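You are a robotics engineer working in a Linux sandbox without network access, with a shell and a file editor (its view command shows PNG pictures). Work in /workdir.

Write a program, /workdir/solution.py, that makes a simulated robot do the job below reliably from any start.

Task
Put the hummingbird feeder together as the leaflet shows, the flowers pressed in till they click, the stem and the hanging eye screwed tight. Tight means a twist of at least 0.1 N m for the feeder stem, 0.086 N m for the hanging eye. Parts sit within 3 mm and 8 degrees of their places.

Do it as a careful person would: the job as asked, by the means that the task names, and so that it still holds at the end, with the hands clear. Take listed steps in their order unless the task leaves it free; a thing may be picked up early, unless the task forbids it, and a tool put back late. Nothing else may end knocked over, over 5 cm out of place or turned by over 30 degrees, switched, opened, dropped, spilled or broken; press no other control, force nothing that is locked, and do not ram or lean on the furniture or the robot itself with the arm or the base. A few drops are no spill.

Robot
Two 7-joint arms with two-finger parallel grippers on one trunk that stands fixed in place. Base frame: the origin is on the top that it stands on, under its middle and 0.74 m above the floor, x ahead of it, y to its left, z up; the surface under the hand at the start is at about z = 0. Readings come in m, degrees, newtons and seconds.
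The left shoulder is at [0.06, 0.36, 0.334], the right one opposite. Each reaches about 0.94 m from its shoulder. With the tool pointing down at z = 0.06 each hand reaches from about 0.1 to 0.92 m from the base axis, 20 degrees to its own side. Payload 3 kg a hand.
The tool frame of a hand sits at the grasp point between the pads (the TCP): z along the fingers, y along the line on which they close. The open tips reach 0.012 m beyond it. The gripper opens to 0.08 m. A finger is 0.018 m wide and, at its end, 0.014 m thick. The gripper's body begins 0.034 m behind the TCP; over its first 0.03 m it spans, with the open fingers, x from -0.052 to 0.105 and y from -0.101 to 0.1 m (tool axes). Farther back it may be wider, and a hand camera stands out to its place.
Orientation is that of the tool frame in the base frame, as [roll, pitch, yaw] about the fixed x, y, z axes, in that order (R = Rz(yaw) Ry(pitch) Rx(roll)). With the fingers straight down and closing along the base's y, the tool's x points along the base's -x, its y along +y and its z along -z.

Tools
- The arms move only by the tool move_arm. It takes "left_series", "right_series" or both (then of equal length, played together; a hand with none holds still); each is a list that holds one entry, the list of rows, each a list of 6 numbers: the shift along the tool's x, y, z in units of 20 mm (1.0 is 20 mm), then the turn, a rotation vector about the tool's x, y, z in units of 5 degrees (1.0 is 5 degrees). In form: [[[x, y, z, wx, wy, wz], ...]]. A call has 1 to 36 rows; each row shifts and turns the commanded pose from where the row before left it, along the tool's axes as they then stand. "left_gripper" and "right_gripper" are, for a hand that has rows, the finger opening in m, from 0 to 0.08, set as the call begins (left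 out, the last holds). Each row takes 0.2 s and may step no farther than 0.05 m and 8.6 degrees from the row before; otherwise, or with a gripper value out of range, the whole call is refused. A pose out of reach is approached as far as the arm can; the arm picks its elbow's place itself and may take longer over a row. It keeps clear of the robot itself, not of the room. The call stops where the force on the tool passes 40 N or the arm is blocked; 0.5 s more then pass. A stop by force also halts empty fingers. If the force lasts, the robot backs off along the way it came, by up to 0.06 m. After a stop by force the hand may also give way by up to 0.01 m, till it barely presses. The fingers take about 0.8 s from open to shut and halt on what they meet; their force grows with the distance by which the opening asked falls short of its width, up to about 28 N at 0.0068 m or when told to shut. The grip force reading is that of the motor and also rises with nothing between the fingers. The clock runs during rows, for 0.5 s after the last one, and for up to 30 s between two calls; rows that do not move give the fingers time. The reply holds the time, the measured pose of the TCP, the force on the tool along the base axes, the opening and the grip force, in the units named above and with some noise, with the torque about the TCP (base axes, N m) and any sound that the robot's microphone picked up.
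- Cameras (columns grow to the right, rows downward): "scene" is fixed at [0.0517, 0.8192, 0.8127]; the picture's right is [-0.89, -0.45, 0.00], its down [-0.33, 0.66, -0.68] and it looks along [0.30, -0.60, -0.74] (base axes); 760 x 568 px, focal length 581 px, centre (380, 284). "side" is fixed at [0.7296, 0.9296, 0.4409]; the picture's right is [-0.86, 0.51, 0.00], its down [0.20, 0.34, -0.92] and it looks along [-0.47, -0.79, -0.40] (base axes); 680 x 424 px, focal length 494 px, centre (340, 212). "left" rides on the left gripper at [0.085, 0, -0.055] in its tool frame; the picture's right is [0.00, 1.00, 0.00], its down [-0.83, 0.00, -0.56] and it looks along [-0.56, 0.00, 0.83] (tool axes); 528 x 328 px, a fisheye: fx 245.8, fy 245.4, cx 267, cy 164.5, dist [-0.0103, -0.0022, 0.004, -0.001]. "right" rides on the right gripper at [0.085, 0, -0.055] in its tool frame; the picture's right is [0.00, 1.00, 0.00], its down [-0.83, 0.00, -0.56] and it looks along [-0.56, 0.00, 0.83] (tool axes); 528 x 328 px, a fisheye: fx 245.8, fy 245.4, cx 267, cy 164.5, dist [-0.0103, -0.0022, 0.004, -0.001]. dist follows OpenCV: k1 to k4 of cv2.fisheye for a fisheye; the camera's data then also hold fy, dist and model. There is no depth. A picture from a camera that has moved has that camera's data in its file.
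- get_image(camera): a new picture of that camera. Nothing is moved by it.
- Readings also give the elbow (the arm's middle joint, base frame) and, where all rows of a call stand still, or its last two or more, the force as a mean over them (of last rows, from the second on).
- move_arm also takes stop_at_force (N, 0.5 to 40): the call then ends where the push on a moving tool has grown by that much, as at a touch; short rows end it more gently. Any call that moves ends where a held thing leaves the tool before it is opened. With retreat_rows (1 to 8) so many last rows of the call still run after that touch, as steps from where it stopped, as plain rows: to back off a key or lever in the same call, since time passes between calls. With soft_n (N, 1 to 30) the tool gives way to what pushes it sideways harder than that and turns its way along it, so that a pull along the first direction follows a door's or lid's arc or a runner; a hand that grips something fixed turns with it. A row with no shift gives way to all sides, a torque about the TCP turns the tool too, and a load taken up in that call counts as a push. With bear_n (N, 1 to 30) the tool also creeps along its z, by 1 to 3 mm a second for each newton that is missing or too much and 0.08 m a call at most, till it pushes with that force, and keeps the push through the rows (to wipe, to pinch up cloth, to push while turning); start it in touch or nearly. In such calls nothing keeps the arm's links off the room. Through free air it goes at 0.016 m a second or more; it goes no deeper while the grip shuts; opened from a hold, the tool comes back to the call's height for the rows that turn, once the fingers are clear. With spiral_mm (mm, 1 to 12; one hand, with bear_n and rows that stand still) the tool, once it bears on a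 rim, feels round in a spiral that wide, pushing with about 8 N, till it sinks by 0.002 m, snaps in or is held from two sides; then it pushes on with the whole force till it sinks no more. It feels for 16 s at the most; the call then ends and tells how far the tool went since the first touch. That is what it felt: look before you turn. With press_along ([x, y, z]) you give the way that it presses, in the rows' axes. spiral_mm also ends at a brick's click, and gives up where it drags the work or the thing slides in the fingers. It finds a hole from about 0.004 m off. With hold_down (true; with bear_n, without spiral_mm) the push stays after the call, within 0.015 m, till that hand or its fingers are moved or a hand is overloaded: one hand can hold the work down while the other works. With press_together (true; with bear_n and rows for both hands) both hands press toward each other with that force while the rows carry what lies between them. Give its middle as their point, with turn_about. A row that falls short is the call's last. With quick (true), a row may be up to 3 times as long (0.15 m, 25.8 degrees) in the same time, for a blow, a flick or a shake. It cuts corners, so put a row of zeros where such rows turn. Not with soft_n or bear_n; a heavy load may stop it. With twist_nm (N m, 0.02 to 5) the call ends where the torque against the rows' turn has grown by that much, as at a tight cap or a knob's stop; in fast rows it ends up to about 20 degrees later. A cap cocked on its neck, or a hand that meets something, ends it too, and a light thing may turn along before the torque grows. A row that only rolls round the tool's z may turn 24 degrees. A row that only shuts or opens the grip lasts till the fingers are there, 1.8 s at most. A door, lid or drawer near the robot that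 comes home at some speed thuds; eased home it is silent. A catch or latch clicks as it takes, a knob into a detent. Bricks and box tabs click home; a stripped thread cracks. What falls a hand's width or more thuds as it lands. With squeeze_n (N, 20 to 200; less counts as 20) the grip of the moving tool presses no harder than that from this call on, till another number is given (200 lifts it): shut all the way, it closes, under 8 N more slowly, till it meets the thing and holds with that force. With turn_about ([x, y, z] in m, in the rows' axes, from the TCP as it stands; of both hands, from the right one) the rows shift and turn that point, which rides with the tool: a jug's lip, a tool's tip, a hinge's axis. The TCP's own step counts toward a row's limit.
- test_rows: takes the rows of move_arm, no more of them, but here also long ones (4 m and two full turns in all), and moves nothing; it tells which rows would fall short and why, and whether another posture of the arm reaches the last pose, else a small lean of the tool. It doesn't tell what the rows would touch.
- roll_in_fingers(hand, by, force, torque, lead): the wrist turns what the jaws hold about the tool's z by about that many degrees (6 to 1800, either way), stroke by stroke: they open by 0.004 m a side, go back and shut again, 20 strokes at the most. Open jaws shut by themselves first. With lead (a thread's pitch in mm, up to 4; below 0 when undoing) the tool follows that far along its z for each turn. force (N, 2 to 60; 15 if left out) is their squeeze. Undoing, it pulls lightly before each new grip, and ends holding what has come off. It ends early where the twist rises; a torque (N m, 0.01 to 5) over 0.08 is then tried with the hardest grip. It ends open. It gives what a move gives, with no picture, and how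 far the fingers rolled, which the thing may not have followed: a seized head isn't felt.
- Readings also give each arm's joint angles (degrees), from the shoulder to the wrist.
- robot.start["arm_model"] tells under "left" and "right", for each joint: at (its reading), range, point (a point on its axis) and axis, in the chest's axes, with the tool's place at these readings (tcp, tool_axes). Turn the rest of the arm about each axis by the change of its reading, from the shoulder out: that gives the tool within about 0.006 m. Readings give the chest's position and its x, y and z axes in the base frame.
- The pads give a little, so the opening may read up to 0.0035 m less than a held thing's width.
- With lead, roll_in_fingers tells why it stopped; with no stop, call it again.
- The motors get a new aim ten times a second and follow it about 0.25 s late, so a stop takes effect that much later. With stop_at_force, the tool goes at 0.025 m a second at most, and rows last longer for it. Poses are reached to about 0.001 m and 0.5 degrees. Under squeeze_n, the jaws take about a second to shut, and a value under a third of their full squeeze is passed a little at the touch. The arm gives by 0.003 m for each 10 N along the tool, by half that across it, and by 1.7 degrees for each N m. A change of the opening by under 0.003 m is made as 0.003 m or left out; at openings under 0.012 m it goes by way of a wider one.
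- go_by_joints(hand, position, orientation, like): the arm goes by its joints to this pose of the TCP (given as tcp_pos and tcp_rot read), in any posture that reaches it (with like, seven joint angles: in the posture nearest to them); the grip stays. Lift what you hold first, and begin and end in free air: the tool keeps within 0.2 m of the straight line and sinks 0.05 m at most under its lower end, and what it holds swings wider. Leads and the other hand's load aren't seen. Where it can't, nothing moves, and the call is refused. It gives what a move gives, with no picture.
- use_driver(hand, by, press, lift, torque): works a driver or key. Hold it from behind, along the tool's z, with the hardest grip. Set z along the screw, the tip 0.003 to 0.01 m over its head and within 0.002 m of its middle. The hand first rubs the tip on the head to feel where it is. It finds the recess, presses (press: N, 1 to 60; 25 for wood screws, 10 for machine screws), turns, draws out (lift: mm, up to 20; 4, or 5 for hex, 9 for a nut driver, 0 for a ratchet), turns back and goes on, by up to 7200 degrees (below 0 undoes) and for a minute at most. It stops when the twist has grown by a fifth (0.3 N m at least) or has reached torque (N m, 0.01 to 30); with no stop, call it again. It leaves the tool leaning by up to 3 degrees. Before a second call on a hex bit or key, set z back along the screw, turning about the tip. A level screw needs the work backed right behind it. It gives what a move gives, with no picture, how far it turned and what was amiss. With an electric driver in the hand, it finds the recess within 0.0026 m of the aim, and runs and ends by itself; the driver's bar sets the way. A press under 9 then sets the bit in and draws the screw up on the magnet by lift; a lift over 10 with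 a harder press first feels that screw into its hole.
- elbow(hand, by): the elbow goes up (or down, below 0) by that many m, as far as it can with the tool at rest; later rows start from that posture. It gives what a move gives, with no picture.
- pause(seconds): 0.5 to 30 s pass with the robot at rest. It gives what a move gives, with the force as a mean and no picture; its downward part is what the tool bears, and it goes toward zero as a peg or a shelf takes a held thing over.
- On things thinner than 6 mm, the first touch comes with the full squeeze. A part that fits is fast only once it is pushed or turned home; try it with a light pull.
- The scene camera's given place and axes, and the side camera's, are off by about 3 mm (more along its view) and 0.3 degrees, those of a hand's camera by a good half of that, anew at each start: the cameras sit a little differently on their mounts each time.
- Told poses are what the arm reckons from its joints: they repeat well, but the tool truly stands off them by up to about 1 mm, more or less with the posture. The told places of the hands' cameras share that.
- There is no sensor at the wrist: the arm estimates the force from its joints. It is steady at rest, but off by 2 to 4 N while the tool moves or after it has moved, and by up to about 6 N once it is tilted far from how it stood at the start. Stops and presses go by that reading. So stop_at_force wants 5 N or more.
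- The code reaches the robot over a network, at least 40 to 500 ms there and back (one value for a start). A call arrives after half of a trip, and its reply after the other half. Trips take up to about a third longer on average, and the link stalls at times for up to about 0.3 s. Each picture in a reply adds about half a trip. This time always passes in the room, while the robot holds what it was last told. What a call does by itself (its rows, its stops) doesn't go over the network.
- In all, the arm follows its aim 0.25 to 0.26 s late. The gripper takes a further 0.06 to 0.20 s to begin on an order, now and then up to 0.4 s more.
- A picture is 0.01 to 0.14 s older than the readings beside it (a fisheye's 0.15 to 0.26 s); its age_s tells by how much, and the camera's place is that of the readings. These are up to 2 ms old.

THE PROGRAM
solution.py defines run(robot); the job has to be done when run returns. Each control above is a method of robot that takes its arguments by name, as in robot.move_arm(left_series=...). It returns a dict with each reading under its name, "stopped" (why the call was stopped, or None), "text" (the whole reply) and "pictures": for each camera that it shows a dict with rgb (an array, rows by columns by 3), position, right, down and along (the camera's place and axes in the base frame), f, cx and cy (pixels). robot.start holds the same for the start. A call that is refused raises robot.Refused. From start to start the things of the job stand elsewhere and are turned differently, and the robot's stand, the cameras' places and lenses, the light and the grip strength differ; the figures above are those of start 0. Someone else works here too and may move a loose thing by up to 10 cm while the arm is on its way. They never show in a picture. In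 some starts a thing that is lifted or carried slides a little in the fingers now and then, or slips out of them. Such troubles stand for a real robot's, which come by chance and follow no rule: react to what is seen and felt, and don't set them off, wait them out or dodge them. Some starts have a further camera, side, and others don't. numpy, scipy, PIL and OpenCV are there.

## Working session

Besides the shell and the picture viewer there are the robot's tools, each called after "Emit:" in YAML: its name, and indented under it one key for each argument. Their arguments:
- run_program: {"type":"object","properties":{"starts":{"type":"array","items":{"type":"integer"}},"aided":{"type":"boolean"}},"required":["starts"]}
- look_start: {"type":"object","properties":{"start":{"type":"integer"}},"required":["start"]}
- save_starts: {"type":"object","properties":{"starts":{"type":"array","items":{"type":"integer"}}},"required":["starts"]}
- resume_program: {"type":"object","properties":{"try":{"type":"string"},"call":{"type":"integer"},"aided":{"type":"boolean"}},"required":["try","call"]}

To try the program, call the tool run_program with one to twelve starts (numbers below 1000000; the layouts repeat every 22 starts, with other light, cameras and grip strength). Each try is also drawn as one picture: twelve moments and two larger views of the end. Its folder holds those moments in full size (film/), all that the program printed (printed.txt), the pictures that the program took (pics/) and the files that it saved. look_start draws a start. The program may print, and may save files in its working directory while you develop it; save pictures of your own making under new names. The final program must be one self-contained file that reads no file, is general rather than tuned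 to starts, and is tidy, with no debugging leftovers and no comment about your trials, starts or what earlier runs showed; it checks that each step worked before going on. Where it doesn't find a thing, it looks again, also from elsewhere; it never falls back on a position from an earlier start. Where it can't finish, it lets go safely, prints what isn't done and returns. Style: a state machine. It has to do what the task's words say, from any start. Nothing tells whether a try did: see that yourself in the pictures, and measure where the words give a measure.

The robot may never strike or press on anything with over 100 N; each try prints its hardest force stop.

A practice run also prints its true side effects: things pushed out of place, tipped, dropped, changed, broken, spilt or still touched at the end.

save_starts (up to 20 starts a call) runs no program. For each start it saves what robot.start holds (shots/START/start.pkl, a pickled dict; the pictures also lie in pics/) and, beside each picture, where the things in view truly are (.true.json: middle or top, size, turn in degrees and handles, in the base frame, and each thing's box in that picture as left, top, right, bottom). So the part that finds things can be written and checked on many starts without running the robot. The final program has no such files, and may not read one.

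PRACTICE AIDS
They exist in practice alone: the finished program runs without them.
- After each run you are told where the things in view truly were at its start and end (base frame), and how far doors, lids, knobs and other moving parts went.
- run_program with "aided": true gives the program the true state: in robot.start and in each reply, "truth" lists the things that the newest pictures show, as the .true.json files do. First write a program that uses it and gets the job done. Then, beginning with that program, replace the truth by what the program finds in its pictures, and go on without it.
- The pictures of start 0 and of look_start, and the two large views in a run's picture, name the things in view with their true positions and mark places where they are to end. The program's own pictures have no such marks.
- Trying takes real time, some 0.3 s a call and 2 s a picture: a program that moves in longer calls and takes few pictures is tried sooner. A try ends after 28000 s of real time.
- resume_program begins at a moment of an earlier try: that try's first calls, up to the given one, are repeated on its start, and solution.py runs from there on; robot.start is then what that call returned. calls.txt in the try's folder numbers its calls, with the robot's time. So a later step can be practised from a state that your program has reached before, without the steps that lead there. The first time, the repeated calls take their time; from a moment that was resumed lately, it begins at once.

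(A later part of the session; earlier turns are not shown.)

View /workdir/tmp/v.png

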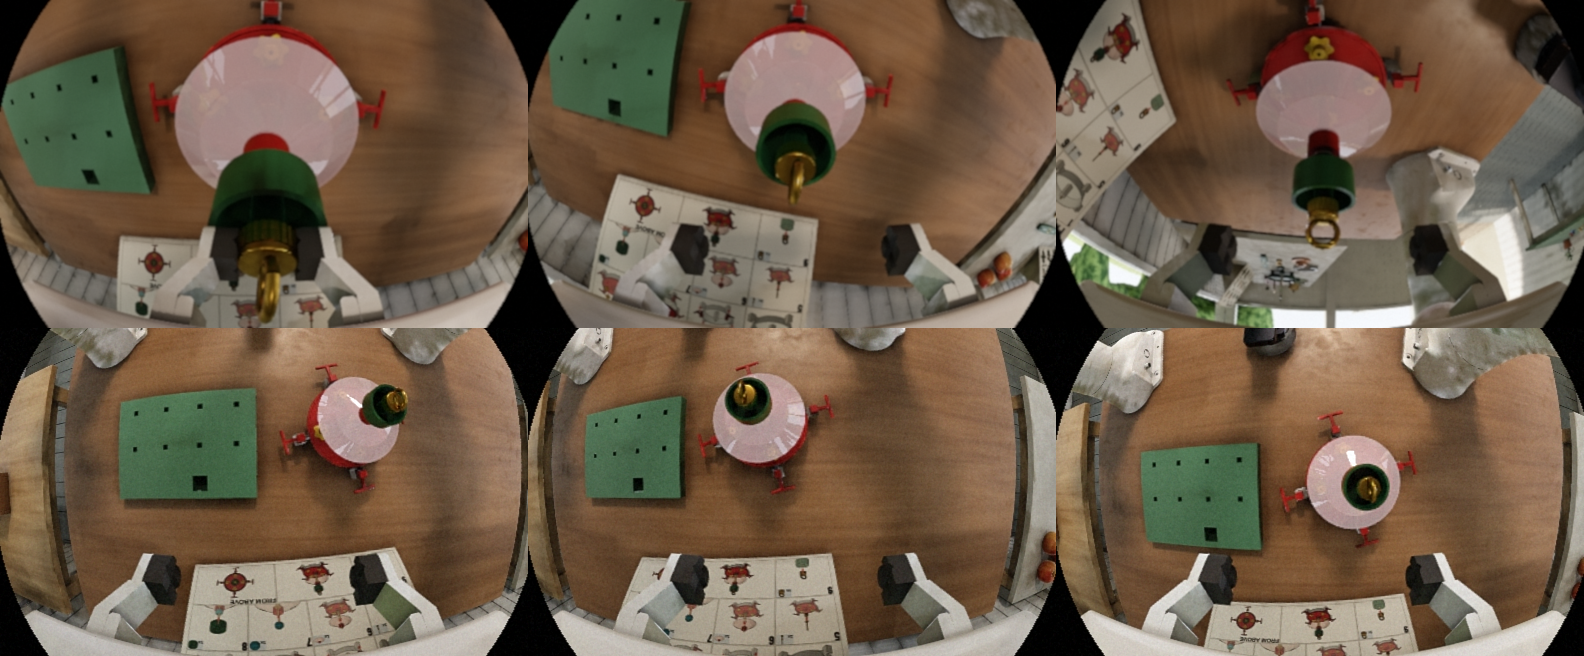

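```bash
cd /workdir
cat src/c_shapes.py src/g_parts.py
```

```text
# --------------------------------------------------------------------------------------------
# Shapes: unions of convex solids, given in mm
# --------------------------------------------------------------------------------------------

class Solid:
    """A convex body: its corners, its face planes and points along its edges."""

    def __init__(self, corners_mm):
        self.corners = np.asarray(corners_mm, float) * MM
        self.middle = self.corners.mean(axis=0)
        hull = ConvexHull(self.corners)
        self.volume = hull.volume
        self.triangles = self.corners[hull.simplices]
        self.planes = np.unique(hull.equations.round(7), axis=0)
        spacing = max(1.2 * MM, np.ptp(self.corners, axis=0).max() / 60)
        rows = []
        for face, (triangle, neighbours) in enumerate(zip(hull.simplices, hull.neighbors)):
            for k, other in enumerate(neighbours):
                n0, n1 = hull.equations[face, :3], hull.equations[other, :3]
                if other < face or n0 @ n1 > 0.9999:
                    continue
                a, b = self.corners[np.delete(triangle, k)]
                count = max(1, round(np.linalg.norm(b - a) / spacing))
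                rows += [(a + (b - a) * (i + 0.5) / count, unit(b - a), n0, n1)
                         for i in range(count)]
        self.edges = np.array(rows)

    def entry(self, origin, rays):
        """How far along each ray (1 is its end) it enters the solid; inf where it misses."""
        slope = rays @ self.planes[:, :3].T
        slope[np.abs(slope) < 1e-12] = 1e-12
        t = -(self.planes[:, :3] @ origin + self.planes[:, 3]) / slope
        enter = np.where(slope < 0, t, -np.inf).max(axis=1)
        leave = np.where(slope > 0, t, np.inf).min(axis=1)
        return np.where((enter < leave) & (leave > 0), enter, np.inf)

    def distance(self, points):
        """Distance from the solid, never too large; negative inside."""
        return (points @ self.planes[:, :3].T + self.planes[:, 3]).max(axis=-1)

    def surface(self, spacing):
        points = [self.corners]
        for a, b, c in self.triangles:
            n = int(max(np.linalg.norm(b - a), np.linalg.norm(c - a), np.linalg.norm(c - b))
                    / (0.5 * spacing)) + 1
            i, j = np.triu_indices(n + 1)
            points.append(a + np.outer(i / n, b - a) + np.outer((j - i) / n, c - a))
        return thinned(np.concatenate(points), 0.75 * spacing)


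def thinned(points, spacing):
    _, first = np.unique(np.floor(points / spacing).astype(int), axis=0, return_index=True)
    return points[np.sort(first)]


def placed(corners, at):
    return corners if at is None else apply(at, corners)


def box(x, y, z, at=None):
    return Solid(placed(np.array([(a, b, c) for a in x for b in y for c in z], float), at))


def circle(radius, z=0.0, sides=24, centre=(0, 0)):
    a = np.arange(sides) * 2 * np.pi / sides
    r = radius * 2 / (1 + np.cos(np.pi / sides))
    return np.stack([centre[0] + r * np.cos(a), centre[1] + r * np.sin(a), np.full(sides, z)], 1)


def square(side, z, centre=(0, 0)):
    return np.array([(centre[0] + a * side / 2, centre[1] + b * side / 2, z)
                     for a, b in ((1, 1), (-1, 1), (-1, -1), (1, -1))])


def lathe(profile, sides=24, at=None):
    """A convex solid of revolution from (radius, z) pairs."""
    return Solid(placed(np.concatenate([circle(r, z, sides) for r, z in profile]), at))


def loop_edges(corners_mm, normal=UP, closed=True):
    """Points along a polygon that runs anticlockwise round the normal, with their tangent,
    outward direction and that normal."""
    corners = np.asarray(corners_mm, float) * MM
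    rows = []
    for a, b in list(zip(corners, np.roll(corners, -1, axis=0)))[:None if closed else -1]:
        count = max(1, round(np.linalg.norm(b - a) / (1.2 * MM)))
        skip = 1 if count > 4 else 0
        rows += [(a + (b - a) * (i + 0.5) / count, unit(b - a), np.cross(unit(b - a), normal),
                  normal) for i in range(skip, count - skip)]
    return np.array(rows)


class Shape:
    """A rigid thing of one colour cue; holes are dark patches on its faces."""

    def __init__(self, cue, solids, holes=(), spacing=3.0, hidden=()):
        self.cue, self.solids = cue, list(solids)
        self.colour = "brass" if cue == "yellow" else cue
        self.holes = np.concatenate(holes) if holes else np.zeros((0, 4, 3))
        self.bodies = self.solids + list(hidden)
        self.corners = np.concatenate([s.corners for s in self.bodies])
        self.middle = np.average([s.middle for s in self.solids], axis=0,
                                 weights=[s.volume ** (2 / 3) for s in self.solids])
        self.radius = np.linalg.norm(self.corners - self.middle, axis=1).max()
        self.edges = np.concatenate([s.edges for s in self.solids])
        self.cloud = np.concatenate([s.surface(spacing * MM) for s in self.bodies])

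    def entry(self, origin, rays):
        return np.min([s.entry(origin, rays) for s in self.bodies], axis=0)

    def distance(self, points):
        return np.min([s.distance(points) for s in self.bodies], axis=0)

    def contours(self, eye):
        """What shows from this point: (cue, points, outward directions) of outline and holes."""
        p, t, n0, n1 = np.moveaxis(self.edges, 1, 0)
        rim = np.sum((eye - p) * n0, axis=1) * np.sum((eye - p) * n1, axis=1) < 0
        p, out = p[rim], unit(np.cross(t[rim], p[rim] - eye))
        out *= np.sign(np.sum(out * (n0 + n1)[rim], axis=1))[:, None]
        rays = p + 1.0 * MM * out - eye
        free = np.all([np.isinf(s.entry(eye, rays)) for s in self.solids], axis=0)
        free &= self.entry(eye, rays) > 1
        found = [(self.cue, p[free], out[free])]
        if len(self.holes):
            p, t, side, normal = np.moveaxis(self.holes, 1, 0)
            out = unit(np.cross(t, p - eye))
            out *= np.sign(np.sum(out * side, axis=1))[:, None]
            free = (angle(eye - p, normal) < 68) & (self.entry(eye, p + MM * normal - eye) > 1)
            found.append(("dark", p[free], out[free]))
        return found


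QUARTERS = [turn(2, a) for a in (0, 90, 180, 270)]

PERCH_PEG, PERCH_TOP, PERCH_BAR_X, PERCH_BAR_Z = 18.2, 35.8, 30.0, 23.0
PERCH = Shape("red", [
    Solid(np.concatenate([square(6, 0), square(8.3, 1.8), square(8.3, PERCH_PEG)])),
    box((-6.1, 6.1), (-6.1, 6.1), (PERCH_PEG, PERCH_TOP)),
    box((6, PERCH_BAR_X), (-2.9, 2.9), (PERCH_BAR_Z - 2.9, PERCH_BAR_Z + 2.9)),
    lathe([(2.9, -22), (2.9, 22)], 12, shift(PERCH_BAR_X, 0, PERCH_BAR_Z) @ turn(0, 90))])

FLOWER_PEG, FLOWER_DISC, FLOWER_TOP = 10.5, 13.0, 24.0
PETAL = np.array([(x, s * y, z) for x, y in ((0, 3), (10.2, 6.4), (14.4, 2.6), (15.3, 0.9))
                  for s in (-1, 1) for z in (FLOWER_PEG, FLOWER_DISC)])
FLOWER = Shape("yellow", [
    lathe([(3, 0), (4, 1.5), (4, FLOWER_PEG)], 16),
    lathe([(6.7, FLOWER_DISC), (6.7, FLOWER_TOP - 1), (5.7, FLOWER_TOP)], 16),
    *(Solid(apply(turn(2, a), PETAL)) for a in range(0, 360, 60))],
    [loop_edges(circle(1.8, FLOWER_TOP, 10))])

EYE_NUT, EYE_RING_Z, EYE_RING_RADIUS = 14.5, 25.4, 11.0
RING_PIECE = np.concatenate([apply(turn(1, a), circle(2.1, 0, 8, (EYE_RING_RADIUS, 0)))
                             for a in (-11.25, 11.25)])
EYE = Shape("brass", [
    lathe([(12, 0), (12, EYE_NUT - 0.7), (11.3, EYE_NUT)]),
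    *(Solid(apply(shift(z=EYE_RING_Z) @ turn(1, a), RING_PIECE))
      for a in np.arange(-225, 46, 22.5))], [loop_edges(circle(2.7, 0, 14)[::-1], -UP)])

STEM_NUT, STEM_COLLAR, STEM_ROD, STEM_TOP = 16.4, 72.2, 141.8, 150.0
STEM = Shape("brass", [
    lathe([(13, 0), (13, STEM_NUT - 1), (12, STEM_NUT)]),
    lathe([(5.8, STEM_NUT), (5.8, STEM_COLLAR - 3.3)], 16),
    lathe([(10.7, STEM_COLLAR - 3.3), (10.7, STEM_COLLAR)]),
    lathe([(2.9, STEM_COLLAR), (2.9, STEM_ROD)], 12),
    lathe([(2.5, STEM_ROD), (2.5, STEM_TOP)], 12)])

BEAD_TOP = 18.0
BEAD = Shape("green", [lathe([(8.4, 0), (11.3, 3.5), (12.4, 7), (12.4, 11), (11.3, 14.5),
                              (8.4, BEAD_TOP)])],
             [loop_edges(circle(4.6, BEAD_TOP, 20)), loop_edges(circle(4.6, 0, 20)[::-1], -UP)])

MOAT_RIM, MOAT_TOP = 28.0, 30.0
MOAT = Shape("green", [lathe([(25.2, 0), (26.1, MOAT_RIM)], 36),
                       lathe([(7.8, MOAT_RIM), (7.8, MOAT_TOP)], 16)],
             [loop_edges(circle(23.4, MOAT_RIM, 60)), loop_edges(circle(3.4, MOAT_TOP, 16)),
              loop_edges(circle(7.8, MOAT_TOP, 32)[::-1])], 5)

GUARD_DOME, GUARD_TOP = 28.3, 48.0
GUARD = Shape("red", [lathe([(14.9, GUARD_DOME), (14.9, GUARD_TOP)], 32)],
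              [loop_edges(circle(3.5, GUARD_TOP, 16))], 7,
              [lathe([(70, 0), (45, 19), (14, GUARD_DOME - 0.5)], 32)])

COVER_PLATE, COVER_TOP, PORT_RADIUS = 6.1, 22.0, 53.0
COVER = Shape("red", [
    lathe([(76.3, 0), (76.3, COVER_PLATE)], 64), lathe([(17, COVER_PLATE), (17, COVER_TOP)], 32)],
    [loop_edges(square(16.9, COVER_TOP)),
     *(loop_edges(apply(Q, circle(4.45, COVER_PLATE, 16, (PORT_RADIUS, 0)))) for Q in QUARTERS)], 7)

SOCKET_RADIUS, SOCKET_TOP, BASIN_RIM, POST_TOP, STUD_TOP = 90.1, 28.0, 33.8, 56.0, 64.0
STUD = Shape("brass", [lathe([(2.5, POST_TOP), (2.5, STUD_TOP)], 12)])
BASIN = Shape("pale", [
    lathe([(63, 0), (75.1, BASIN_RIM)], 64),
    *(box((SOCKET_RADIUS - 9, SOCKET_RADIUS + 9), (-9, 9), (0, SOCKET_TOP), Q) for Q in QUARTERS),
    *(box((60, SOCKET_RADIUS - 9), (-3.2, 3.2), (2, SOCKET_TOP - 2), Q) for Q in QUARTERS)],
    [loop_edges(apply(Q, square(8.8, SOCKET_TOP, (SOCKET_RADIUS, 0)))) for Q in QUARTERS], 6,
    [box((-8, 8), (-8, 8), (BASIN_RIM, POST_TOP)), *STUD.solids])

PERCH_SEATS = [Q @ shift(SOCKET_RADIUS, 0, SOCKET_TOP - PERCH_PEG) for Q in QUARTERS]
COVER_AND_PERCHES = Shape("red", [
    Solid(apply(T, solid.corners / MM))
    for T, solids in [(shift(z=BASIN_RIM), COVER.solids), *product(PERCH_SEATS, [PERCH.solids[1:]])]
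    for solid in solids], spacing=20)

BLOCK_TOP = 26.0
SOCKET_FLOOR = 6.0
BLOCK = Shape("green", [box((-100, 100), (-140, 140), (0, BLOCK_TOP))], spacing=12)

LEAFLET_DEPTH = 193.0
LEAFLET = Shape("pale", [Solid([(x, y, z) for y in (-210, 210) for x, z in (
    (0, 0), (0, 4), (150, 265), (155, 265), (LEAFLET_DEPTH, 0))])], spacing=30)


# --------------------------------------------------------------------------------------------
# The parts of the kit and the ways to hold them
# --------------------------------------------------------------------------------------------

class Grip:
    """The tool's pose in the frame of the part, the width between the pads, and a rating. With a
    fitting grip the part can be seated; it still holds if the tool stays back by spare."""

    def __init__(self, T, width, cost, fitting, spare):
        self.T, self.width, self.cost, self.fitting, self.spare = T, width, cost, fitting, spare

    def backed(self, by):
        return Grip(self.T @ shift(z=-by), self.width, self.cost + 80 * by, self.fitting, 0.0)


def grips(at, width, spins, leans, cost=0.0, fitting=False, back=None, spare=4, skew=np.eye(4)):
    """Grips that come down the z axis of the frame at (mm) and close along its y, spun about
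    that z and leaning about that y. With back, the finger tips stay that far above its origin."""
    found = []
    for spin, lean in product(spins, leans):
        T = turn(1, lean) @ DOWN @ shift(z=-3 * MM * abs(np.sin(np.radians(lean))))
        if back is not None:
            T[2, 3] = (back + max(-12 * T[2, 2], -4) + 9 * abs(T[2, 0])) * MM
        T = pose(at[:3, 3] * MM, at[:3, :3]) @ turn(2, spin) @ T @ skew
        found.append(Grip(T, width * MM, cost + 0.25 * (min(abs(lean), 60) / 45) ** 2, fitting,
                          spare * MM))
    return found


def orientations(period, step, most_tilt):
    """Turns that cover all the ways in which a part with this symmetry about z can lie."""
    count = int(41253 / step ** 2)
    tilts = np.degrees(np.arccos(np.linspace(1, -1, count)))
    leanings = (turn(2, np.arange(count) * 137.508) @ turn(1, tilts)
                @ turn(2, np.arange(count) * -137.508))[tilts <= most_tilt]
    rolls = turn(2, np.arange(0, max(period, 1), step))
    return (leanings[:, None] @ rolls).reshape(-1, 4, 4)


class Part:
    """A kind of part. Its outline is the same after a turn of period degrees about its z (0: any
    turn); twists are the turns that only its holes tell apart."""

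    def __init__(self, name, shape, period, holds, step=15, most_tilt=180, twists=(), slide=0.0):
        self.name, self.shape, self.period, self.grips = name, shape, period, holds
        self.turns = orientations(period, step, most_tilt)[:, :3, :3].astype(np.float32)
        self.twists = twists
        self.slide = slide * MM
        self.cell = max(np.linalg.norm(s.corners - shape.middle, axis=1).max()
                        for s in shape.solids) / 14
        self.dots = (thinned(np.concatenate([s.surface(self.cell) for s in shape.solids]),
                             0.8 * self.cell) - shape.middle).astype(np.float32)


ALL_ROUND, BOTH_WAYS, SIDES = range(0, 360, 15), (0, 180), (0, 90, 180, 270)
COARSE_ROUND = range(0, 360, 30)
FLIP = turn(0, 180)
BAR = shift(PERCH_BAR_X, 0, PERCH_BAR_Z)

BASINS = Part("feeder basin", BASIN, 90, grips(
    shift(z=BASIN_RIM), 16, SIDES, range(-30, 31, 15), back=4), 30, 0)

PERCHES = Part("perch", PERCH, 360, [
    *grips(shift(z=PERCH_PEG), 12.2, BOTH_WAYS, range(-48, 49, 8), 0, True, 1.5, 8),
    *grips(shift(z=PERCH_PEG) @ FLIP, 8.3, SIDES, range(-90, 91, 15), 0.1, back=3.5),
    *grips(shift(z=26), 12.2, BOTH_WAYS, (-180, -150, -120, -90, -70, 70, 90, 120, 150), 0.4),
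    *(grip for side in (-90, 90) for grip in grips(
        BAR @ turn(0, side), 5.8, range(0, 360, 45), range(-75, 76, 25), 0.3, back=6, spare=7)),
    *grips(BAR, 44, BOTH_WAYS, range(-180, 180, 20), 1.2, spare=9)])

FLOWERS = Part("feeding flower", FLOWER, 60, [
    *grips(shift(z=FLOWER_DISC), 13.4, ALL_ROUND, range(-50, 51, 10), fitting=True, back=0.8),
    *grips(shift(z=FLOWER_PEG) @ FLIP, 8, COARSE_ROUND, range(-90, 91, 15), 0.1, back=1),
    *grips(shift(z=FLOWER_DISC), 13.4, COARSE_ROUND, (-90, -70, 70, 90), 0.5, back=0.8)])

COVERS = Part("feeder cover", COVER, 0, grips(
    shift(z=COVER_PLATE), 34, ALL_ROUND, range(-40, 41, 10), fitting=True, back=2), 7, 45,
    turn(2, np.arange(0, 90, 3)))

STEMS = Part("feeder stem", STEM, 0, [
    *grips(shift(z=STEM_TOP - 24), 5.8, ALL_ROUND, (0,), fitting=True),
    *grips(shift(z=STEM_COLLAR - 30), 11.6, ALL_ROUND, (-120, -105, -90, 90, 105, 120))], 5)

GUARDS = Part("rain guard", GUARD, 0, [
    *grips(shift(z=GUARD_DOME), 29.8, ALL_ROUND, (-48, 48), fitting=True, back=2),
    *grips(shift(z=GUARD_DOME), 29.8, ALL_ROUND, (-24, 0, 24), 1.0, True, 2)],
    most_tilt=0, slide=38)

BEADS = Part("bead", BEAD, 0, [
    *(grip for at in (np.eye(4), shift(z=BEAD_TOP) @ FLIP) for grip in grips(
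        at, 24.8, COARSE_ROUND, (-20, 0, 20), fitting=at[2, 2] > 0, back=2)),
    *grips(shift(z=BEAD_TOP / 2), 24.8, COARSE_ROUND, (-90, -60, 60, 90), 0.3),
    *grips(shift(z=BEAD_TOP / 2) @ turn(0, 90), 18, (0,), COARSE_ROUND, 0.3)],
    twists=orientations(0, 12, 90), slide=20)

MOATS = Part("ant moat", MOAT, 0, [
    *grips(np.eye(4), 51.6, ALL_ROUND, range(-30, 31, 15), fitting=True, back=6),
    *grips(shift(z=MOAT_RIM) @ FLIP, 51.2, COARSE_ROUND, (-30, 0, 30), 0.1, back=10),
    *grips(shift(z=14), 51.4, COARSE_ROUND, (-120, -90, -60, 60, 90, 120), 0.2)], slide=5)

EYES = Part("hanging eye", EYE, 180, [
    *grips(shift(z=EYE_NUT), 4.2, BOTH_WAYS, (0,), fitting=True, back=2.5),
    *grips(shift(z=EYE_NUT) @ FLIP, 24, COARSE_ROUND, range(-120, 121, 15), back=0.5),
    *grips(shift(z=EYE_RING_Z + 3), 4.2, BOTH_WAYS, (-90, -60, -30, 30, 60, 90), 0.5)])


class Thread:
    """How many turns a part takes, the grips to run it down with, and those to tighten it with.
    The pads slip at about the squeeze times half the width that they hold, and that has to be
    well over the twist that counts as tight: 0.3 N m at the stem's collar and at the eye's nut."""

    def __init__(self, turns, running, firm):
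        self.degrees, self.running, self.firm = 360.0 * turns, running, firm


PITCH = 0.9 * MM
LIGHT_SQUEEZE, THREAD_SQUEEZE, FULL_SQUEEZE = 20, 28, 200
EYE_NUT_GRIPS = grips(shift(z=EYE_NUT - 1.5), 24, COARSE_ROUND, (0,), spare=0)
EYE_THREAD = Thread(6, EYE_NUT_GRIPS, EYE_NUT_GRIPS)
STEM_THREAD = Thread(4, grips(shift(z=STEM_TOP - 22), 5.8, COARSE_ROUND, (0,), spare=0),
                     grips(shift(z=STEM_COLLAR - 1.6), 21.4, ALL_ROUND, (50, 60), spare=0))


class Step:
    """A step of the leaflet: the part goes to each of the places, given in the frame of the base.
    It may be spun by these turns. Depth above its seat it first could touch, and entered above
    it, it can no longer fall off (all in mm)."""

    def __init__(self, part, base, places, spins, depth, entered, thread=None):
        self.part, self.base, self.spins, self.thread = part, base, spins, thread
        self.places = [pose(T[:3, 3] * MM, T[:3, :3]) for T in places]
        self.depth, self.entered = depth * MM, entered * MM


ANY_SPIN = list(turn(2, np.arange(0, 360, 20)))
FLOWER_SINKS = 8.0
GUARD_SEAT = 46.0
BEAD_SEAT = GUARD_SEAT + GUARD_TOP
MOAT_SEAT = BEAD_SEAT + BEAD_TOP
EYE_SEAT = 142.7

STEPS = [
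    Step(PERCHES, BASIN, PERCH_SEATS, [np.eye(4)], PERCH_PEG, 13),
    Step(COVERS, BASIN, [shift(z=BASIN_RIM)], QUARTERS, STUD_TOP - BASIN_RIM, 17),
    Step(FLOWERS, COVER, [Q @ shift(PORT_RADIUS, 0, COVER_PLATE - FLOWER_SINKS) for Q in QUARTERS],
         ANY_SPIN, FLOWER_SINKS + 1, 5.5),
    Step(STEMS, COVER, [shift(z=POST_TOP - BASIN_RIM)], ANY_SPIN, STUD_TOP - POST_TOP, 6,
         STEM_THREAD),
    Step(GUARDS, STEM, [shift(z=GUARD_SEAT)], ANY_SPIN, STEM_TOP - GUARD_SEAT, 67),
    Step(BEADS, STEM, [shift(z=BEAD_SEAT)], ANY_SPIN, STEM_TOP - BEAD_SEAT, 48),
    Step(MOATS, STEM, [shift(z=MOAT_SEAT)], ANY_SPIN, STEM_TOP - MOAT_SEAT, 31),
    Step(EYES, MOAT, [shift(z=EYE_SEAT - MOAT_SEAT)], ANY_SPIN, STEM_TOP - EYE_SEAT, 6.9,
         EYE_THREAD)]
```

```bash
cd /workdir; cat src/h_find.py
```

```text
# --------------------------------------------------------------------------------------------
# Finding things in the pictures
# --------------------------------------------------------------------------------------------

CELL = 0.004
TABLE_HALF = 0.65
FLAT = (20, 20, 0.3, 0.1, 0.1, 15)


class Chart:
    """What several views show on a level over the table, as a map with x down and y across."""

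    def __init__(self, views, blockers=(), low=(-0.08, -1.0), high=(0.84, 1.0)):
        self.views = views
        self.xy = np.stack(np.meshgrid(*(np.arange(a, b, CELL) for a, b in zip(low, high)),
                                       indexing="ij"), axis=-1)
        self.open = [view.open_to_table(blockers) for view in views]
        self.valid = np.ones(self.xy.shape[:2], bool)

    def points(self, z):
        return np.dstack([self.xy, np.broadcast_to(z, self.valid.shape)])

    def map(self, cue, z, thinnest=1):
        """The cue on that level; lines thinner than so many pixels are left out."""
        points, total, weights = self.points(z), 0.0, 0.03
        for view, open_sight in zip(self.views, self.open):
            image = cv2.morphologyEx(view.cue(cue), cv2.MORPH_OPEN, np.ones((thinnest, thinnest)))
            uv, rays = view.project(points), unit(points - view.eye)
            weight = sample(open_sight, uv) * view.inside(uv) * rays[..., 2] ** 6
            total, weights = total + weight * sample(image, uv), weights + weight
        return (total / weights * self.valid).astype(np.float32)

    def covered(self, shape, T, z, margin):
        return shape.distance(apply(inv(T), self.points(z))) < margin

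    def area(self, image, middle, radius):
        """How many mm² of the map are filled within the radius."""
        return image[np.linalg.norm(self.xy - middle[:2], axis=2) < radius].sum() * (CELL / MM) ** 2

    def spots(self, image, z, radius, least=110):
        """The middles of the patches in the map that have at least so many mm²."""
        image, points = ramp(image, 0.4, 0.8), self.points(z)
        found = []
        while True:
            smooth = cv2.GaussianBlur(image, (0, 0), 0.4 * radius / CELL)
            middle = points[np.unravel_index(np.argmax(smooth), smooth.shape)]
            for _ in range(3):
                if self.area(image, middle, radius) < least:
                    return found
                near = np.linalg.norm(self.xy - middle[:2], axis=2) < radius
                middle = np.average(points[near], axis=0, weights=image[near])
            image[np.linalg.norm(self.xy - middle[:2], axis=2) < radius + CELL] = 0
            found.append(middle)

    def best_match(self, image, *zones):
        """Where the map agrees best with zones of (weight, test of the offsets x and y in mm)."""
        x, y = np.mgrid[-70:71, -70:71] * CELL / MM
        kernel = sum(weight * test(x, y) / test(x, y).sum() for weight, test in zones)
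        score = cv2.filter2D(image, -1, kernel, borderType=cv2.BORDER_CONSTANT)
        best = np.unravel_index(np.argmax(score), score.shape)
        return self.xy[best], score[best]


def ring(inner, outer):
    return lambda x, y: (np.hypot(x, y) >= inner) & (np.hypot(x, y) < outer)


def strip(near, far, inner, outer):
    return lambda x, y: (x >= near) & (x < far) & (np.abs(y) >= inner) & (np.abs(y) < outer)


def nearest_views(views, point, count=3):
    seeing = [view for view in views if view.seen(point[None])[0]]
    return sorted(seeing, key=lambda view: np.linalg.norm(view.eye - point))[:count]


def best_fit(shape, guesses, views, blockers=(), sigma=FLAT):
    views = nearest_views(views, apply(guesses[0], shape.middle)) or views
    fits = [refine([Fit(shape, T, sigma)], views, blockers, slack=1) for T in guesses]
    return max(fits, key=lambda fit: fit.support)


def table_ends(chart):
    """The y at which the robot's own table ends on either side."""
    rows = (chart.xy[:, 0, 0] > 0.1) & (chart.xy[:, 0, 0] < 0.68)
    ys, wood = chart.xy[0, :, 1], chart.map("wood", 0)[rows].mean(axis=0)
    middles, band = np.arange(-0.3, 0.3, CELL)[:, None], np.arange(CELL, 0.05, CELL)
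    drops = sum(side * np.interp(middles + way * (TABLE_HALF - side * band), ys, wood)
                for way, side in product((-1, 1), repeat=2))
    middle = middles[np.argmax(drops.sum(axis=1)), 0]
    return middle - TABLE_HALF, middle + TABLE_HALF


def find_leaflet(chart):
    far = chart.xy[..., 0] > 0.4
    xy, score = chart.best_match(
        chart.map("pale", 0.005) * far, (1, strip(5, 60, 0, 210)), (-0.7, strip(-35, -5, 0, 210)),
        (-0.3, strip(0, 40, 225, 275)))
    if score > 0.4:
        return best_fit(LEAFLET, [pose((*xy, 0)) @ turn(2, a) for a in (-4, 0, 4)], chart.views)
    return None


def find_block(chart):
    green = chart.map("green", BLOCK_TOP * MM) > 0.5
    labels, _ = ndimage.label(ndimage.binary_opening(green, iterations=2))
    sizes = np.bincount(labels.ravel())[1:]
    if sizes.max(initial=0) * CELL ** 2 < 0.02:
        return None
    xy, (a, b), yaw = cv2.minAreaRect(chart.xy[labels == np.argmax(sizes) + 1].astype(np.float32))
    return best_fit(BLOCK, [pose((*xy, 0)) @ turn(2, yaw + 90 * (a > b))], chart.views)


def find_basin(chart):
    """The open basin; the four sockets tell how it is turned."""
    pale = chart.map("pale", SOCKET_TOP * MM)
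    red = cv2.dilate(chart.map("red", GUARD_TOP * MM), np.ones((7, 7)))
    xy, score = chart.best_match(pale - 2 * red, (0.3, ring(0, 25)), (0.7, ring(25, 70)),
                                 (-1, ring(80, 105)))
    if score < 0.3:
        return None
    image = pale + chart.map("red", SOCKET_TOP * MM)
    x, y = np.moveaxis((chart.xy - xy) / MM, 2, 0)
    sockets = np.sum((image * np.exp(4j * np.arctan2(y, x)))[ring(83, 99)(x, y)])
    yaw = np.degrees(np.angle(sockets)) / 4
    return best_fit(BASIN, [pose((*xy, 0)) @ turn(2, yaw + a) for a in (-4, 4)], chart.views).T


def perch_marks(yaw):
    def test(x, y):
        off = np.radians(wrap(heading((x, y)) - yaw, 90))
        out, across = np.hypot(x, y) * np.cos(off), np.hypot(x, y) * np.abs(np.sin(off))
        return (out > 84) & (out < 124) & (across < np.where(out > 116, 22, 5))
    return test


def find_covered_basin(chart):
    """Roughly where the basin stands, by the four perches that stick out all round."""
    red = chart.map("red", 0.036)
    xy, score, yaw = max(((*chart.best_match(red, (1, perch_marks(yaw)), (-1, ring(84, 135))), yaw)
                          for yaw in range(0, 90, 4)), key=lambda match: match[1])
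    return pose((*xy, 0)) @ turn(2, yaw) if score > 0.15 else None


def find_cover(chart):
    xy, score = chart.best_match(chart.map("red", COVER_PLATE * MM), (1, ring(0, 74)),
                                 (-0.5, ring(80, 100)))
    return best_fit(COVER, [pose((*xy, 0))], chart.views) if score > 0.5 else None


def find_guard(chart, blockers):
    red, pale = chart.map("red", 0.043), chart.map("pale", 0.012)
    xy, score = chart.best_match(red + 0.5 * cv2.blur(pale, (25, 25)) * (red > 0.3),
                                 (1, ring(0, 14)), (-1, ring(20, 40)))
    return best_fit(GUARD, [pose((*xy, 0))], chart.views, blockers) if score > 0.5 else None


def find_standing_stem(chart, ground, blockers):
    """The stem shows at the same spot on all the levels of its height, and its shaft is brass
    from wherever it is seen."""
    image = np.mean([cv2.dilate(chart.map("brass", z), np.ones((2, 2)))
                     for z in np.arange(0.04, 0.125, 0.012)], axis=0)
    image, fits = cv2.blur(image, (2, 2)), []
    for _ in range(3):
        xy = chart.xy[np.unravel_index(np.argmax(image), image.shape)]
        image[np.linalg.norm(chart.xy - xy, axis=2) < 0.02] = 0
        fit = best_fit(STEM, [pose((*xy, min(ground(xy), SOCKET_FLOOR * MM)))], chart.views,
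                       blockers, (20, 20, 1, 2, 2, 1))
        shaft = apply(fit.T, np.outer(np.arange(40, 90, 3) * MM, UP))
        fit.score = np.mean(np.concatenate([[0.0], *(
            sample(view.cue("brass"), view.project(shaft)[None])[0][view.seen(shaft, blockers)]
            for view in chart.views)]))
        fits.append(fit)
    fit = max(fits, key=lambda fit: fit.score)
    return fit if fit.score > 0.5 else None


def find_lying_stem(chart, ground, blockers):
    def along(yaw, inner, outer):
        c, s = turn(2, yaw)[:2, 0]
        return lambda x, y: strip(-75, 75, inner, outer)(c * x + s * y, c * y - s * x)

    brass = chart.map("brass", ground(chart.xy) + 0.011)
    xy, score, yaw = max(((*chart.best_match(brass, (1, along(yaw, 0, 5)), (-1, along(yaw, 16, 26))),
                           yaw) for yaw in range(0, 180, 5)), key=lambda match: match[1])
    guesses = [pose((*xy, ground(xy) + 0.011)) @ turn(2, yaw + flip) @ turn(1, 92)
               @ shift(z=slide) @ pose(-STEM.middle) for flip in (0, 180) for slide in (0, 0.012)]
    fit = best_fit(STEM, guesses, chart.views, blockers, (20, 20, 5, 5, 5, 15))
    return fit if score > 0.35 and fit.support > 0.3 else None


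class Patch:
    """The pixels round a point, on a square grid across the line of sight: what speaks for the
    part being there (up to 1) and what against (down to -1)."""

    def __init__(self, view, centre, wanted, cell, half, blockers):
        self.view, self.blockers, self.cell = view, blockers, cell
        self.axes = frame(centre, centre - view.eye, view.camera[:3, 1])[:3, :3]
        self.distance = np.linalg.norm(centre - view.eye)
        grid = np.mgrid[-half:half, -half:half].reshape(2, -1).T + 0.5
        self.points = centre + grid * cell @ self.axes[:, :2].T
        uv = view.project(self.points)
        self.colour = sample(view.cue(wanted.cue), uv[None])[0]
        alike = [(shape, T) for shape, T in blockers if shape.colour == wanted.colour]
        telling = view.seen(view.eye + 2 * (self.points - view.eye) * 0.6, alike)
        against = np.where(view.seen(self.points, blockers), 1.0, 0.15)
        self.evidence = np.where(telling, self.colour - (1 - self.colour) * against, -0.1)

    def rate(self, shape, T):
        """The evidence within the visible outline in mm², and that outline's area."""
        eye = apply(inv(T), self.view.eye)
        rays = apply(inv(T), self.points) - eye
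        depth = np.min([solid.entry(eye, rays) for solid in shape.solids], axis=0)
        met = np.flatnonzero(np.isfinite(depth))
        hits = apply(T, eye + rays[met] * depth[met, None] * 0.995)
        met = met[self.view.seen(hits, self.blockers)]
        return np.array([self.evidence[met].sum(), len(met)]) * (self.cell / MM) ** 2


def hole_contrast(shape, T, views, blockers=(), most=1):
    """From -1 where the holes that should show are missing to 1 where they are plainly dark."""
    contrasts = []
    for view in views:
        for cue, points, outward in shape.contours(apply(inv(T), view.eye))[1:]:
            points, outward = apply(T, points), outward @ T[:3, :3].T
            seen = view.seen(points, blockers)
            if seen.sum() > 4:
                inner, outer = (sample(view.cue(cue), view.project(
                    points[seen] + side * 1.5 * MM * outward[seen])[None]) for side in (-1, 1))
                contrasts.append(np.clip(np.mean(inner - outer) / 0.2 - 1, -1, most))
    return np.mean(contrasts) if contrasts else 0.0


def rough_poses(part, centre, views, blockers, ground, count):
    """The poses whose outlines match the colour near this point best, as different as can be."""
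    half, play = 16, 7
    number = np.arange(len(part.turns))
    total, rows, aims = np.zeros(len(number)), [], []
    for view in views:
        patch = Patch(view, centre, part.shape, part.cell, half + play, blockers)
        p = part.dots @ (np.swapaxes(part.turns, 1, 2) @ patch.axes.astype(np.float32))
        cells = p[..., :2] / (part.cell * (1 + p[..., 2:] / patch.distance)) * 0.95 + half
        cells = np.clip(cells.astype(int), 0, 2 * half - 1)
        outline = np.zeros((len(number), 4 * half * half), np.float32)
        outline[number[:, None], cells[..., 0] * 2 * half + cells[..., 1]] = 1
        windows = np.lib.stride_tricks.sliding_window_view(
            patch.evidence.reshape(2 * (half + play), -1).astype(np.float32), (2 * half,) * 2)
        scores = outline @ windows.reshape(-1, 4 * half * half).T
        total += scores.max(axis=1)
        rows += list(patch.axes.T[:2])
        aims += list((np.array(np.divmod(scores.argmax(axis=1), 2 * play + 1)) - play) * part.cell)
    lowest = (part.turns[:, 2] @ (part.shape.corners - part.shape.middle).T).min(axis=1)
    rows, aims = np.array(rows + [0.25 * UP]), np.array(aims + [0.25 * (ground - lowest - centre[2])])
    offsets = np.linalg.lstsq(rows, aims, rcond=None)[0]
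    total -= 2 * np.minimum(np.sum((rows @ offsets - aims) ** 2, axis=0) / part.cell ** 2, 9)
    found = []
    for _ in range(count):
        best = np.argmax(total)
        if np.isinf(total[best]):
            break
        R = part.turns[best].astype(float)
        found.append(pose(centre + offsets[:, best] - R @ part.shape.middle,
                          Rotation.from_matrix(R).as_matrix()))
        alike = angle(part.turns[:, :, 2], R[:, 2]) < 25
        if part.period > 90:
            alike &= np.abs(wrap(angle(part.turns[:, :, 0], R[:, 0]), part.period)) < 25
        total[alike] = -np.inf
    return found


def appraise(fit, part, views, blockers):
    """Gives the fit its score, by which it compares with others, and its share of true colour."""
    centre = apply(fit.T, part.shape.middle)
    rates = np.array([Patch(view, centre, part.shape, part.cell / 2, 32, blockers).rate(
        part.shape, fit.T) for view in views])
    fit.purities = rates[:, 0] / np.maximum(rates[:, 1], 1)
    fit.score = (rates[:, 0].mean() * (0.5 + 0.5 * fit.support)
                 + 30 * hole_contrast(part.shape, fit.T, views, blockers))
    return fit


def find_pose(part, centre, views, blockers, ground, former=()):
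    """The best pose of this part near the point, however it lies."""
    guesses = rough_poses(part, centre, views, blockers, ground, 5)
    if len(part.twists):
        T = refine([Fit(part.shape, guesses[0])], views, blockers).T
        about = pose(part.shape.middle)
        guesses = sorted((T @ about @ twist @ inv(about) for twist in part.twists),
                         key=lambda T: -hole_contrast(part.shape, T, views, blockers, 9))[:2]
    fits = [refine([Fit(part.shape, T, (8, 8, 8, 20, 20, 20))], views, blockers, (5, 5, 3, 3, 2, 2))
            for T in [*guesses, *former]]
    return max((appraise(fit, part, views, blockers) for fit in fits), key=lambda fit: fit.score)
```

```bash
cd /workdir; cat src/i_world.py
```

```text
# --------------------------------------------------------------------------------------------
# What is known about the table
# --------------------------------------------------------------------------------------------

SMALL_PARTS = {"red": ((PERCHES,), 30 * MM), "brass": ((FLOWERS, EYES), 21 * MM),
               "green": ((BEADS, MOATS), 34 * MM)}
LUMP = Shape("dark", [lathe([(30, -12), (30, 28)], 10)], spacing=20)
UNSEEN = Shape("dark", [box((130, 800), (-1000, 1000), (0, 160)), Solid(
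    [(x, y, z) for y in (-1000, 1000) for x, z in ((520, 0), (640, 270), (800, 270), (800, 0))])],
    spacing=300)
NEXT_TABLE = Shape("dark", [box((-300, 900), (0, 600), (0, 250))], spacing=300)


class Thing:
    """A part at a pose, or, unless posed, just a patch of colour that may be one of some kinds.
    A part on a thread is not fast till it is tight; it has so many degrees yet to turn."""

    def __init__(self, kinds, T, posed=True):
        self.kinds, self.T, self.posed = kinds, T, posed
        self.fast, self.to_turn = True, 0.0

    @property
    def part(self):
        return self.kinds[0]

    @property
    def centre(self):
        return apply(self.T, self.part.shape.middle) if self.posed else self.T[:3, 3]

    @property
    def small(self):
        return self.part not in (COVERS, GUARDS, STEMS)

    def body(self):
        return self.part.shape if self.posed else LUMP, self.T


class World:
    """The poses of the leaflet, the block and the basin, the loose parts and the seated ones, and
    the loose part that is stuck where no hand can take it, while room is being made for it."""

    def __init__(self):
        self.leaflet = self.block = self.basin = None
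        self.ends = None
        self.loose, self.seated = [], []
        self.stuck = None

    @property
    def wall(self):
        return 0.76 if self.leaflet is None else self.leaflet[0, 3] + LEAFLET_DEPTH * MM + 0.01

    def count(self, part):
        return sum(thing.part is part and thing.fast for thing in self.seated)

    def steps_left(self):
        return [step for step in STEPS if self.count(step.part) < len(step.places)]

    def wanted(self, kinds):
        return tuple(part for part in kinds if any(step.part is part for step in self.steps_left()))

    def base(self, step):
        """The pose of what the part of this step goes on."""
        return next(T for shape, T in self.feeder() if shape is step.base)

    def feeder(self):
        return [(BASIN, self.basin)] + [thing.body() for thing in self.seated]

    def free_places(self, step):
        taken = [thing.T[:3, 3] for thing in self.seated if thing.part is step.part]
        return [place for place in step.places if all(
            np.linalg.norm(apply(self.base(step), place[:3, 3]) - p) > 0.02 for p in taken)]

    def seat(self, thing, step):
        """Counts the loose thing as seated if it lies in one of the step's free places."""
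        for place, spin in product(self.free_places(step), step.spins):
            seat = self.base(step) @ place @ spin
            off = inv(seat) @ thing.T
            if step.spins is ANY_SPIN:
                seat = seat @ turn(2, heading(off[:, 0]))
            apart = apply(thing.T, step.part.shape.middle) - apply(seat, step.part.shape.middle)
            if np.linalg.norm(apart) < 3 * MM and gap_between(seat, thing.T)[1] < 8:
                thing.T = seat
                self.loose.remove(thing)
                self.seated.append(thing)
                return True
        return False

    def known(self, without=()):
        """The (shape, pose) of everything whose pose is known."""
        fixed = [(LEAFLET, self.leaflet), (BLOCK, self.block), (BASIN, self.basin)]
        return [(shape, T) for shape, T in fixed if T is not None and shape not in without] + [
            thing.body() for thing in self.seated + self.loose
            if thing.posed and thing not in without]

    def obstacles(self, without=()):
        found = self.known(without) + [thing.body() for thing in self.loose
                                       if not thing.posed and thing not in without]
        if self.ends is None:
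            return found + [(UNSEEN, np.eye(4))]
        return found + [(NEXT_TABLE, shift(y=self.ends[0] - 0.7)),
                        (NEXT_TABLE, shift(y=self.ends[1] + 0.1))]

    def ground(self, xy):
        """The height of what a loose part lies on at these places."""
        points = np.concatenate([xy, np.full(np.shape(xy)[:-1] + (1,), 0.01)], axis=-1)
        z = np.zeros(points.shape[:-1])
        if self.block is not None:
            z[BLOCK.distance(apply(inv(self.block), points)) < 0] = BLOCK_TOP * MM
        if self.count(COVERS):
            z[np.linalg.norm(xy - self.basin[:2, 3], axis=-1) < 0.076] = (
                BASIN_RIM + COVER_PLATE) * MM
        return z

    def move_feeder(self, D, point):
        """Moves the basin and all that is seated on it as D moves that point of the feeder; it
        stays level and on the table."""
        former = self.basin
        self.basin = moved(wound(former, point, -heading(D[:, 0])), apply(D, point) - point)
        self.basin[2, 3] = np.clip(self.basin[2, 3], -MM, MM)
        for thing in self.seated:
            thing.T = self.basin @ inv(former) @ thing.T

    def chart(self, views, colour=None, without=(), **region):
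        """A chart of the robot's own table, without the leaflet and the known things of a colour."""
        hidden = [(shape, T) for shape, T in self.known(without)
                  if shape.colour == colour or shape is LEAFLET]
        chart = Chart(views, hidden, **region)
        chart.valid = (chart.xy[..., 1] > self.ends[0]) & (chart.xy[..., 1] < self.ends[1])
        for shape, T in hidden:
            if shape in (LEAFLET, BLOCK, COVER):
                chart.valid &= ~chart.covered(shape, T, T[2, 3] + 2 * MM, 8 * MM)
        return chart

    def survey(self, views):
        """Finds everything anew in views of the whole table."""
        used = [thing.part for thing in self.seated]
        self.loose, self.leaflet, self.block = [], None, None
        self.ends = table_ends(Chart(views))
        chart = self.chart(views)
        self.leaflet, self.block = (fit.T if fit else None
                                    for fit in (find_leaflet(chart), find_block(chart)))
        chart = self.chart(views)
        self.locate_feeder(chart)
        if all(thing.fast for thing in self.seated):
            for thing in self.lost_perches(views):
                self.seated.remove(thing)
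        if COVERS not in used:
            self.add(COVERS, find_cover(chart))
        if GUARDS not in used:
            self.add(GUARDS, find_guard(self.chart(views, "red"), self.known()))
        if STEMS not in used:
            chart = self.chart(views, "brass")
            self.add(STEMS, find_standing_stem(chart, self.ground, self.known())
                     or find_lying_stem(chart, self.ground, self.known()))
        self.restock(views)

    def add(self, part, fit):
        if fit:
            self.loose.append(Thing((part,), fit.T))

    def locate_feeder(self, chart):
        T = find_covered_basin(chart) if self.count(COVERS) else find_basin(chart)
        if T is None:
            raise Setback("the basin is not to be seen")
        if self.basin is None:
            self.basin = frame(T[:3, 3], UP, T[:3, 1])
        self.move_feeder(self.feeder_motion(T), self.basin[:3, 3])
        if self.count(COVERS):
            self.follow_feeder(chart.views)

    def feeder_motion(self, T):
        """How the basin has moved if it is seen at this pose. It looks the same after a quarter
        turn, and is likelier to have been taken along clockwise than the other way."""
        likely = self.basin @ turn(2, -20)
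        return min(T @ QUARTERS, key=lambda T: gap_between(T, likely)[1]) @ inv(self.basin)

    def follow_feeder(self, views):
        """Corrects the pose of the feeder by its cover and perches; tells by how many degrees it
        has turned clockwise."""
        blockers = [body for body in self.known() if body[0] not in (BASIN, COVER, PERCH)]
        for spins in ((0, 6, 12), range(0, 90, 6)):
            fit = best_fit(COVER_AND_PERCHES, [self.basin @ turn(2, -a) for a in spins], views,
                           blockers)
            if fit.support > 0.55:
                break
        if fit.support < 0.3:
            raise Setback("the feeder cannot be made out")
        D = self.feeder_motion(fit.T)
        self.move_feeder(D, apply(self.basin, COVER_AND_PERCHES.middle))
        return -heading(D[:, 0])

    def lost_perches(self, views):
        """The seated perches that these views do not show in their sockets."""
        return [thing for thing in self.seated if thing.part is PERCHES and best_fit(
            PERCH, [thing.T], views, self.known([thing]), (2, 2, 1, 2, 2, 3)).support < 0.4]

    def restock(self, views, middle=None, radius=0.13):
        """Lists the patches of colour that no known thing explains, all over the table or round
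        a point, and strikes off the small things that are plainly gone."""
        region = {} if middle is None else dict(low=middle[:2] - radius - 0.04,
                                                high=middle[:2] + radius + 0.04)

        def within(point):
            return middle is None or np.linalg.norm((point - middle)[:2]) < radius

        for thing in self.loose:
            thing.kinds = self.wanted(thing.kinds) or thing.kinds
        for colour, (kinds, size) in SMALL_PARTS.items():
            kinds = self.wanted(kinds)
            if not kinds:
                continue
            small = [thing for thing in self.loose if thing.part in kinds and within(thing.centre)]
            chart = self.chart(views, colour, small, **region)
            z = self.ground(chart.xy) + 0.012
            image = chart.map(colour, z, 3)
            for thing in small:
                if chart.area(image, thing.centre, 0.7 * size) < 25 and all(
                        view.seen(thing.centre[None], self.known([thing]))[0] for view in views):
                    self.loose.remove(thing)
            listed = [thing for thing in self.loose if thing.part in kinds]
            for spot in filter(within, chart.spots(image, z, size)):
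                if all(np.linalg.norm((thing.centre - spot)[:2]) > size for thing in listed):
                    self.loose.append(Thing(kinds, pose(spot), posed=False))
                    continue
                thing = min(listed, key=lambda thing: np.linalg.norm((thing.centre - spot)[:2]))
                if not thing.posed:
                    thing.T = pose(spot)

    def identify(self, thing, views):
        """Finds out what the thing is and how it lies; tells whether the views show that. Unless
        they show it well, it may still be of its other kinds."""
        blockers = self.known([thing])
        ground = float(self.ground(thing.centre[:2]))
        fits = [find_pose(part, thing.centre, views, blockers, ground, [thing.T][:thing.posed])
                for part in thing.kinds]
        fit, part = max(zip(fits, thing.kinds), key=lambda pair: pair[0].score * pair[0].support)
        if fit.support < (0.4 if fit.purities.mean() > 0.3 else 0.7):
            return False
        sure = fit.support > 0.6 and fit.purities.mean() > 0.5
        thing.kinds = (part, *(other for other in thing.kinds if other is not part and not sure))
        thing.T, thing.posed = self.rested(part, fit.T), True
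        self.loose = [other for other in self.loose if other.posed or thing.small
                      or shape_gap(as_balls([other.centre], 0), [thing.body()]) > 0.01]
        return True

    def rested(self, part, T):
        """The pose, made level and set on the ground if it is nearly so."""
        about = pose(part.shape.middle)
        if part is BEADS and T[2, 2] < 0:
            T = T @ about @ FLIP @ inv(about)
        if angle(T[:3, 2], UP * np.sign(T[2, 2])) < {PERCHES: 0, STEMS: 0, BEADS: 15}.get(part, 5):
            T = frame(apply(T, part.shape.middle), UP * np.sign(T[2, 2]), T[:3, 1]) @ inv(about)
        corners = apply(T, part.shape.corners)
        lowest = corners[np.argmin(corners[:, 2])]
        drop = lowest[2] - self.ground(lowest[:2])
        return moved(T, -UP * drop) if abs(drop) < 3 * MM else T
```

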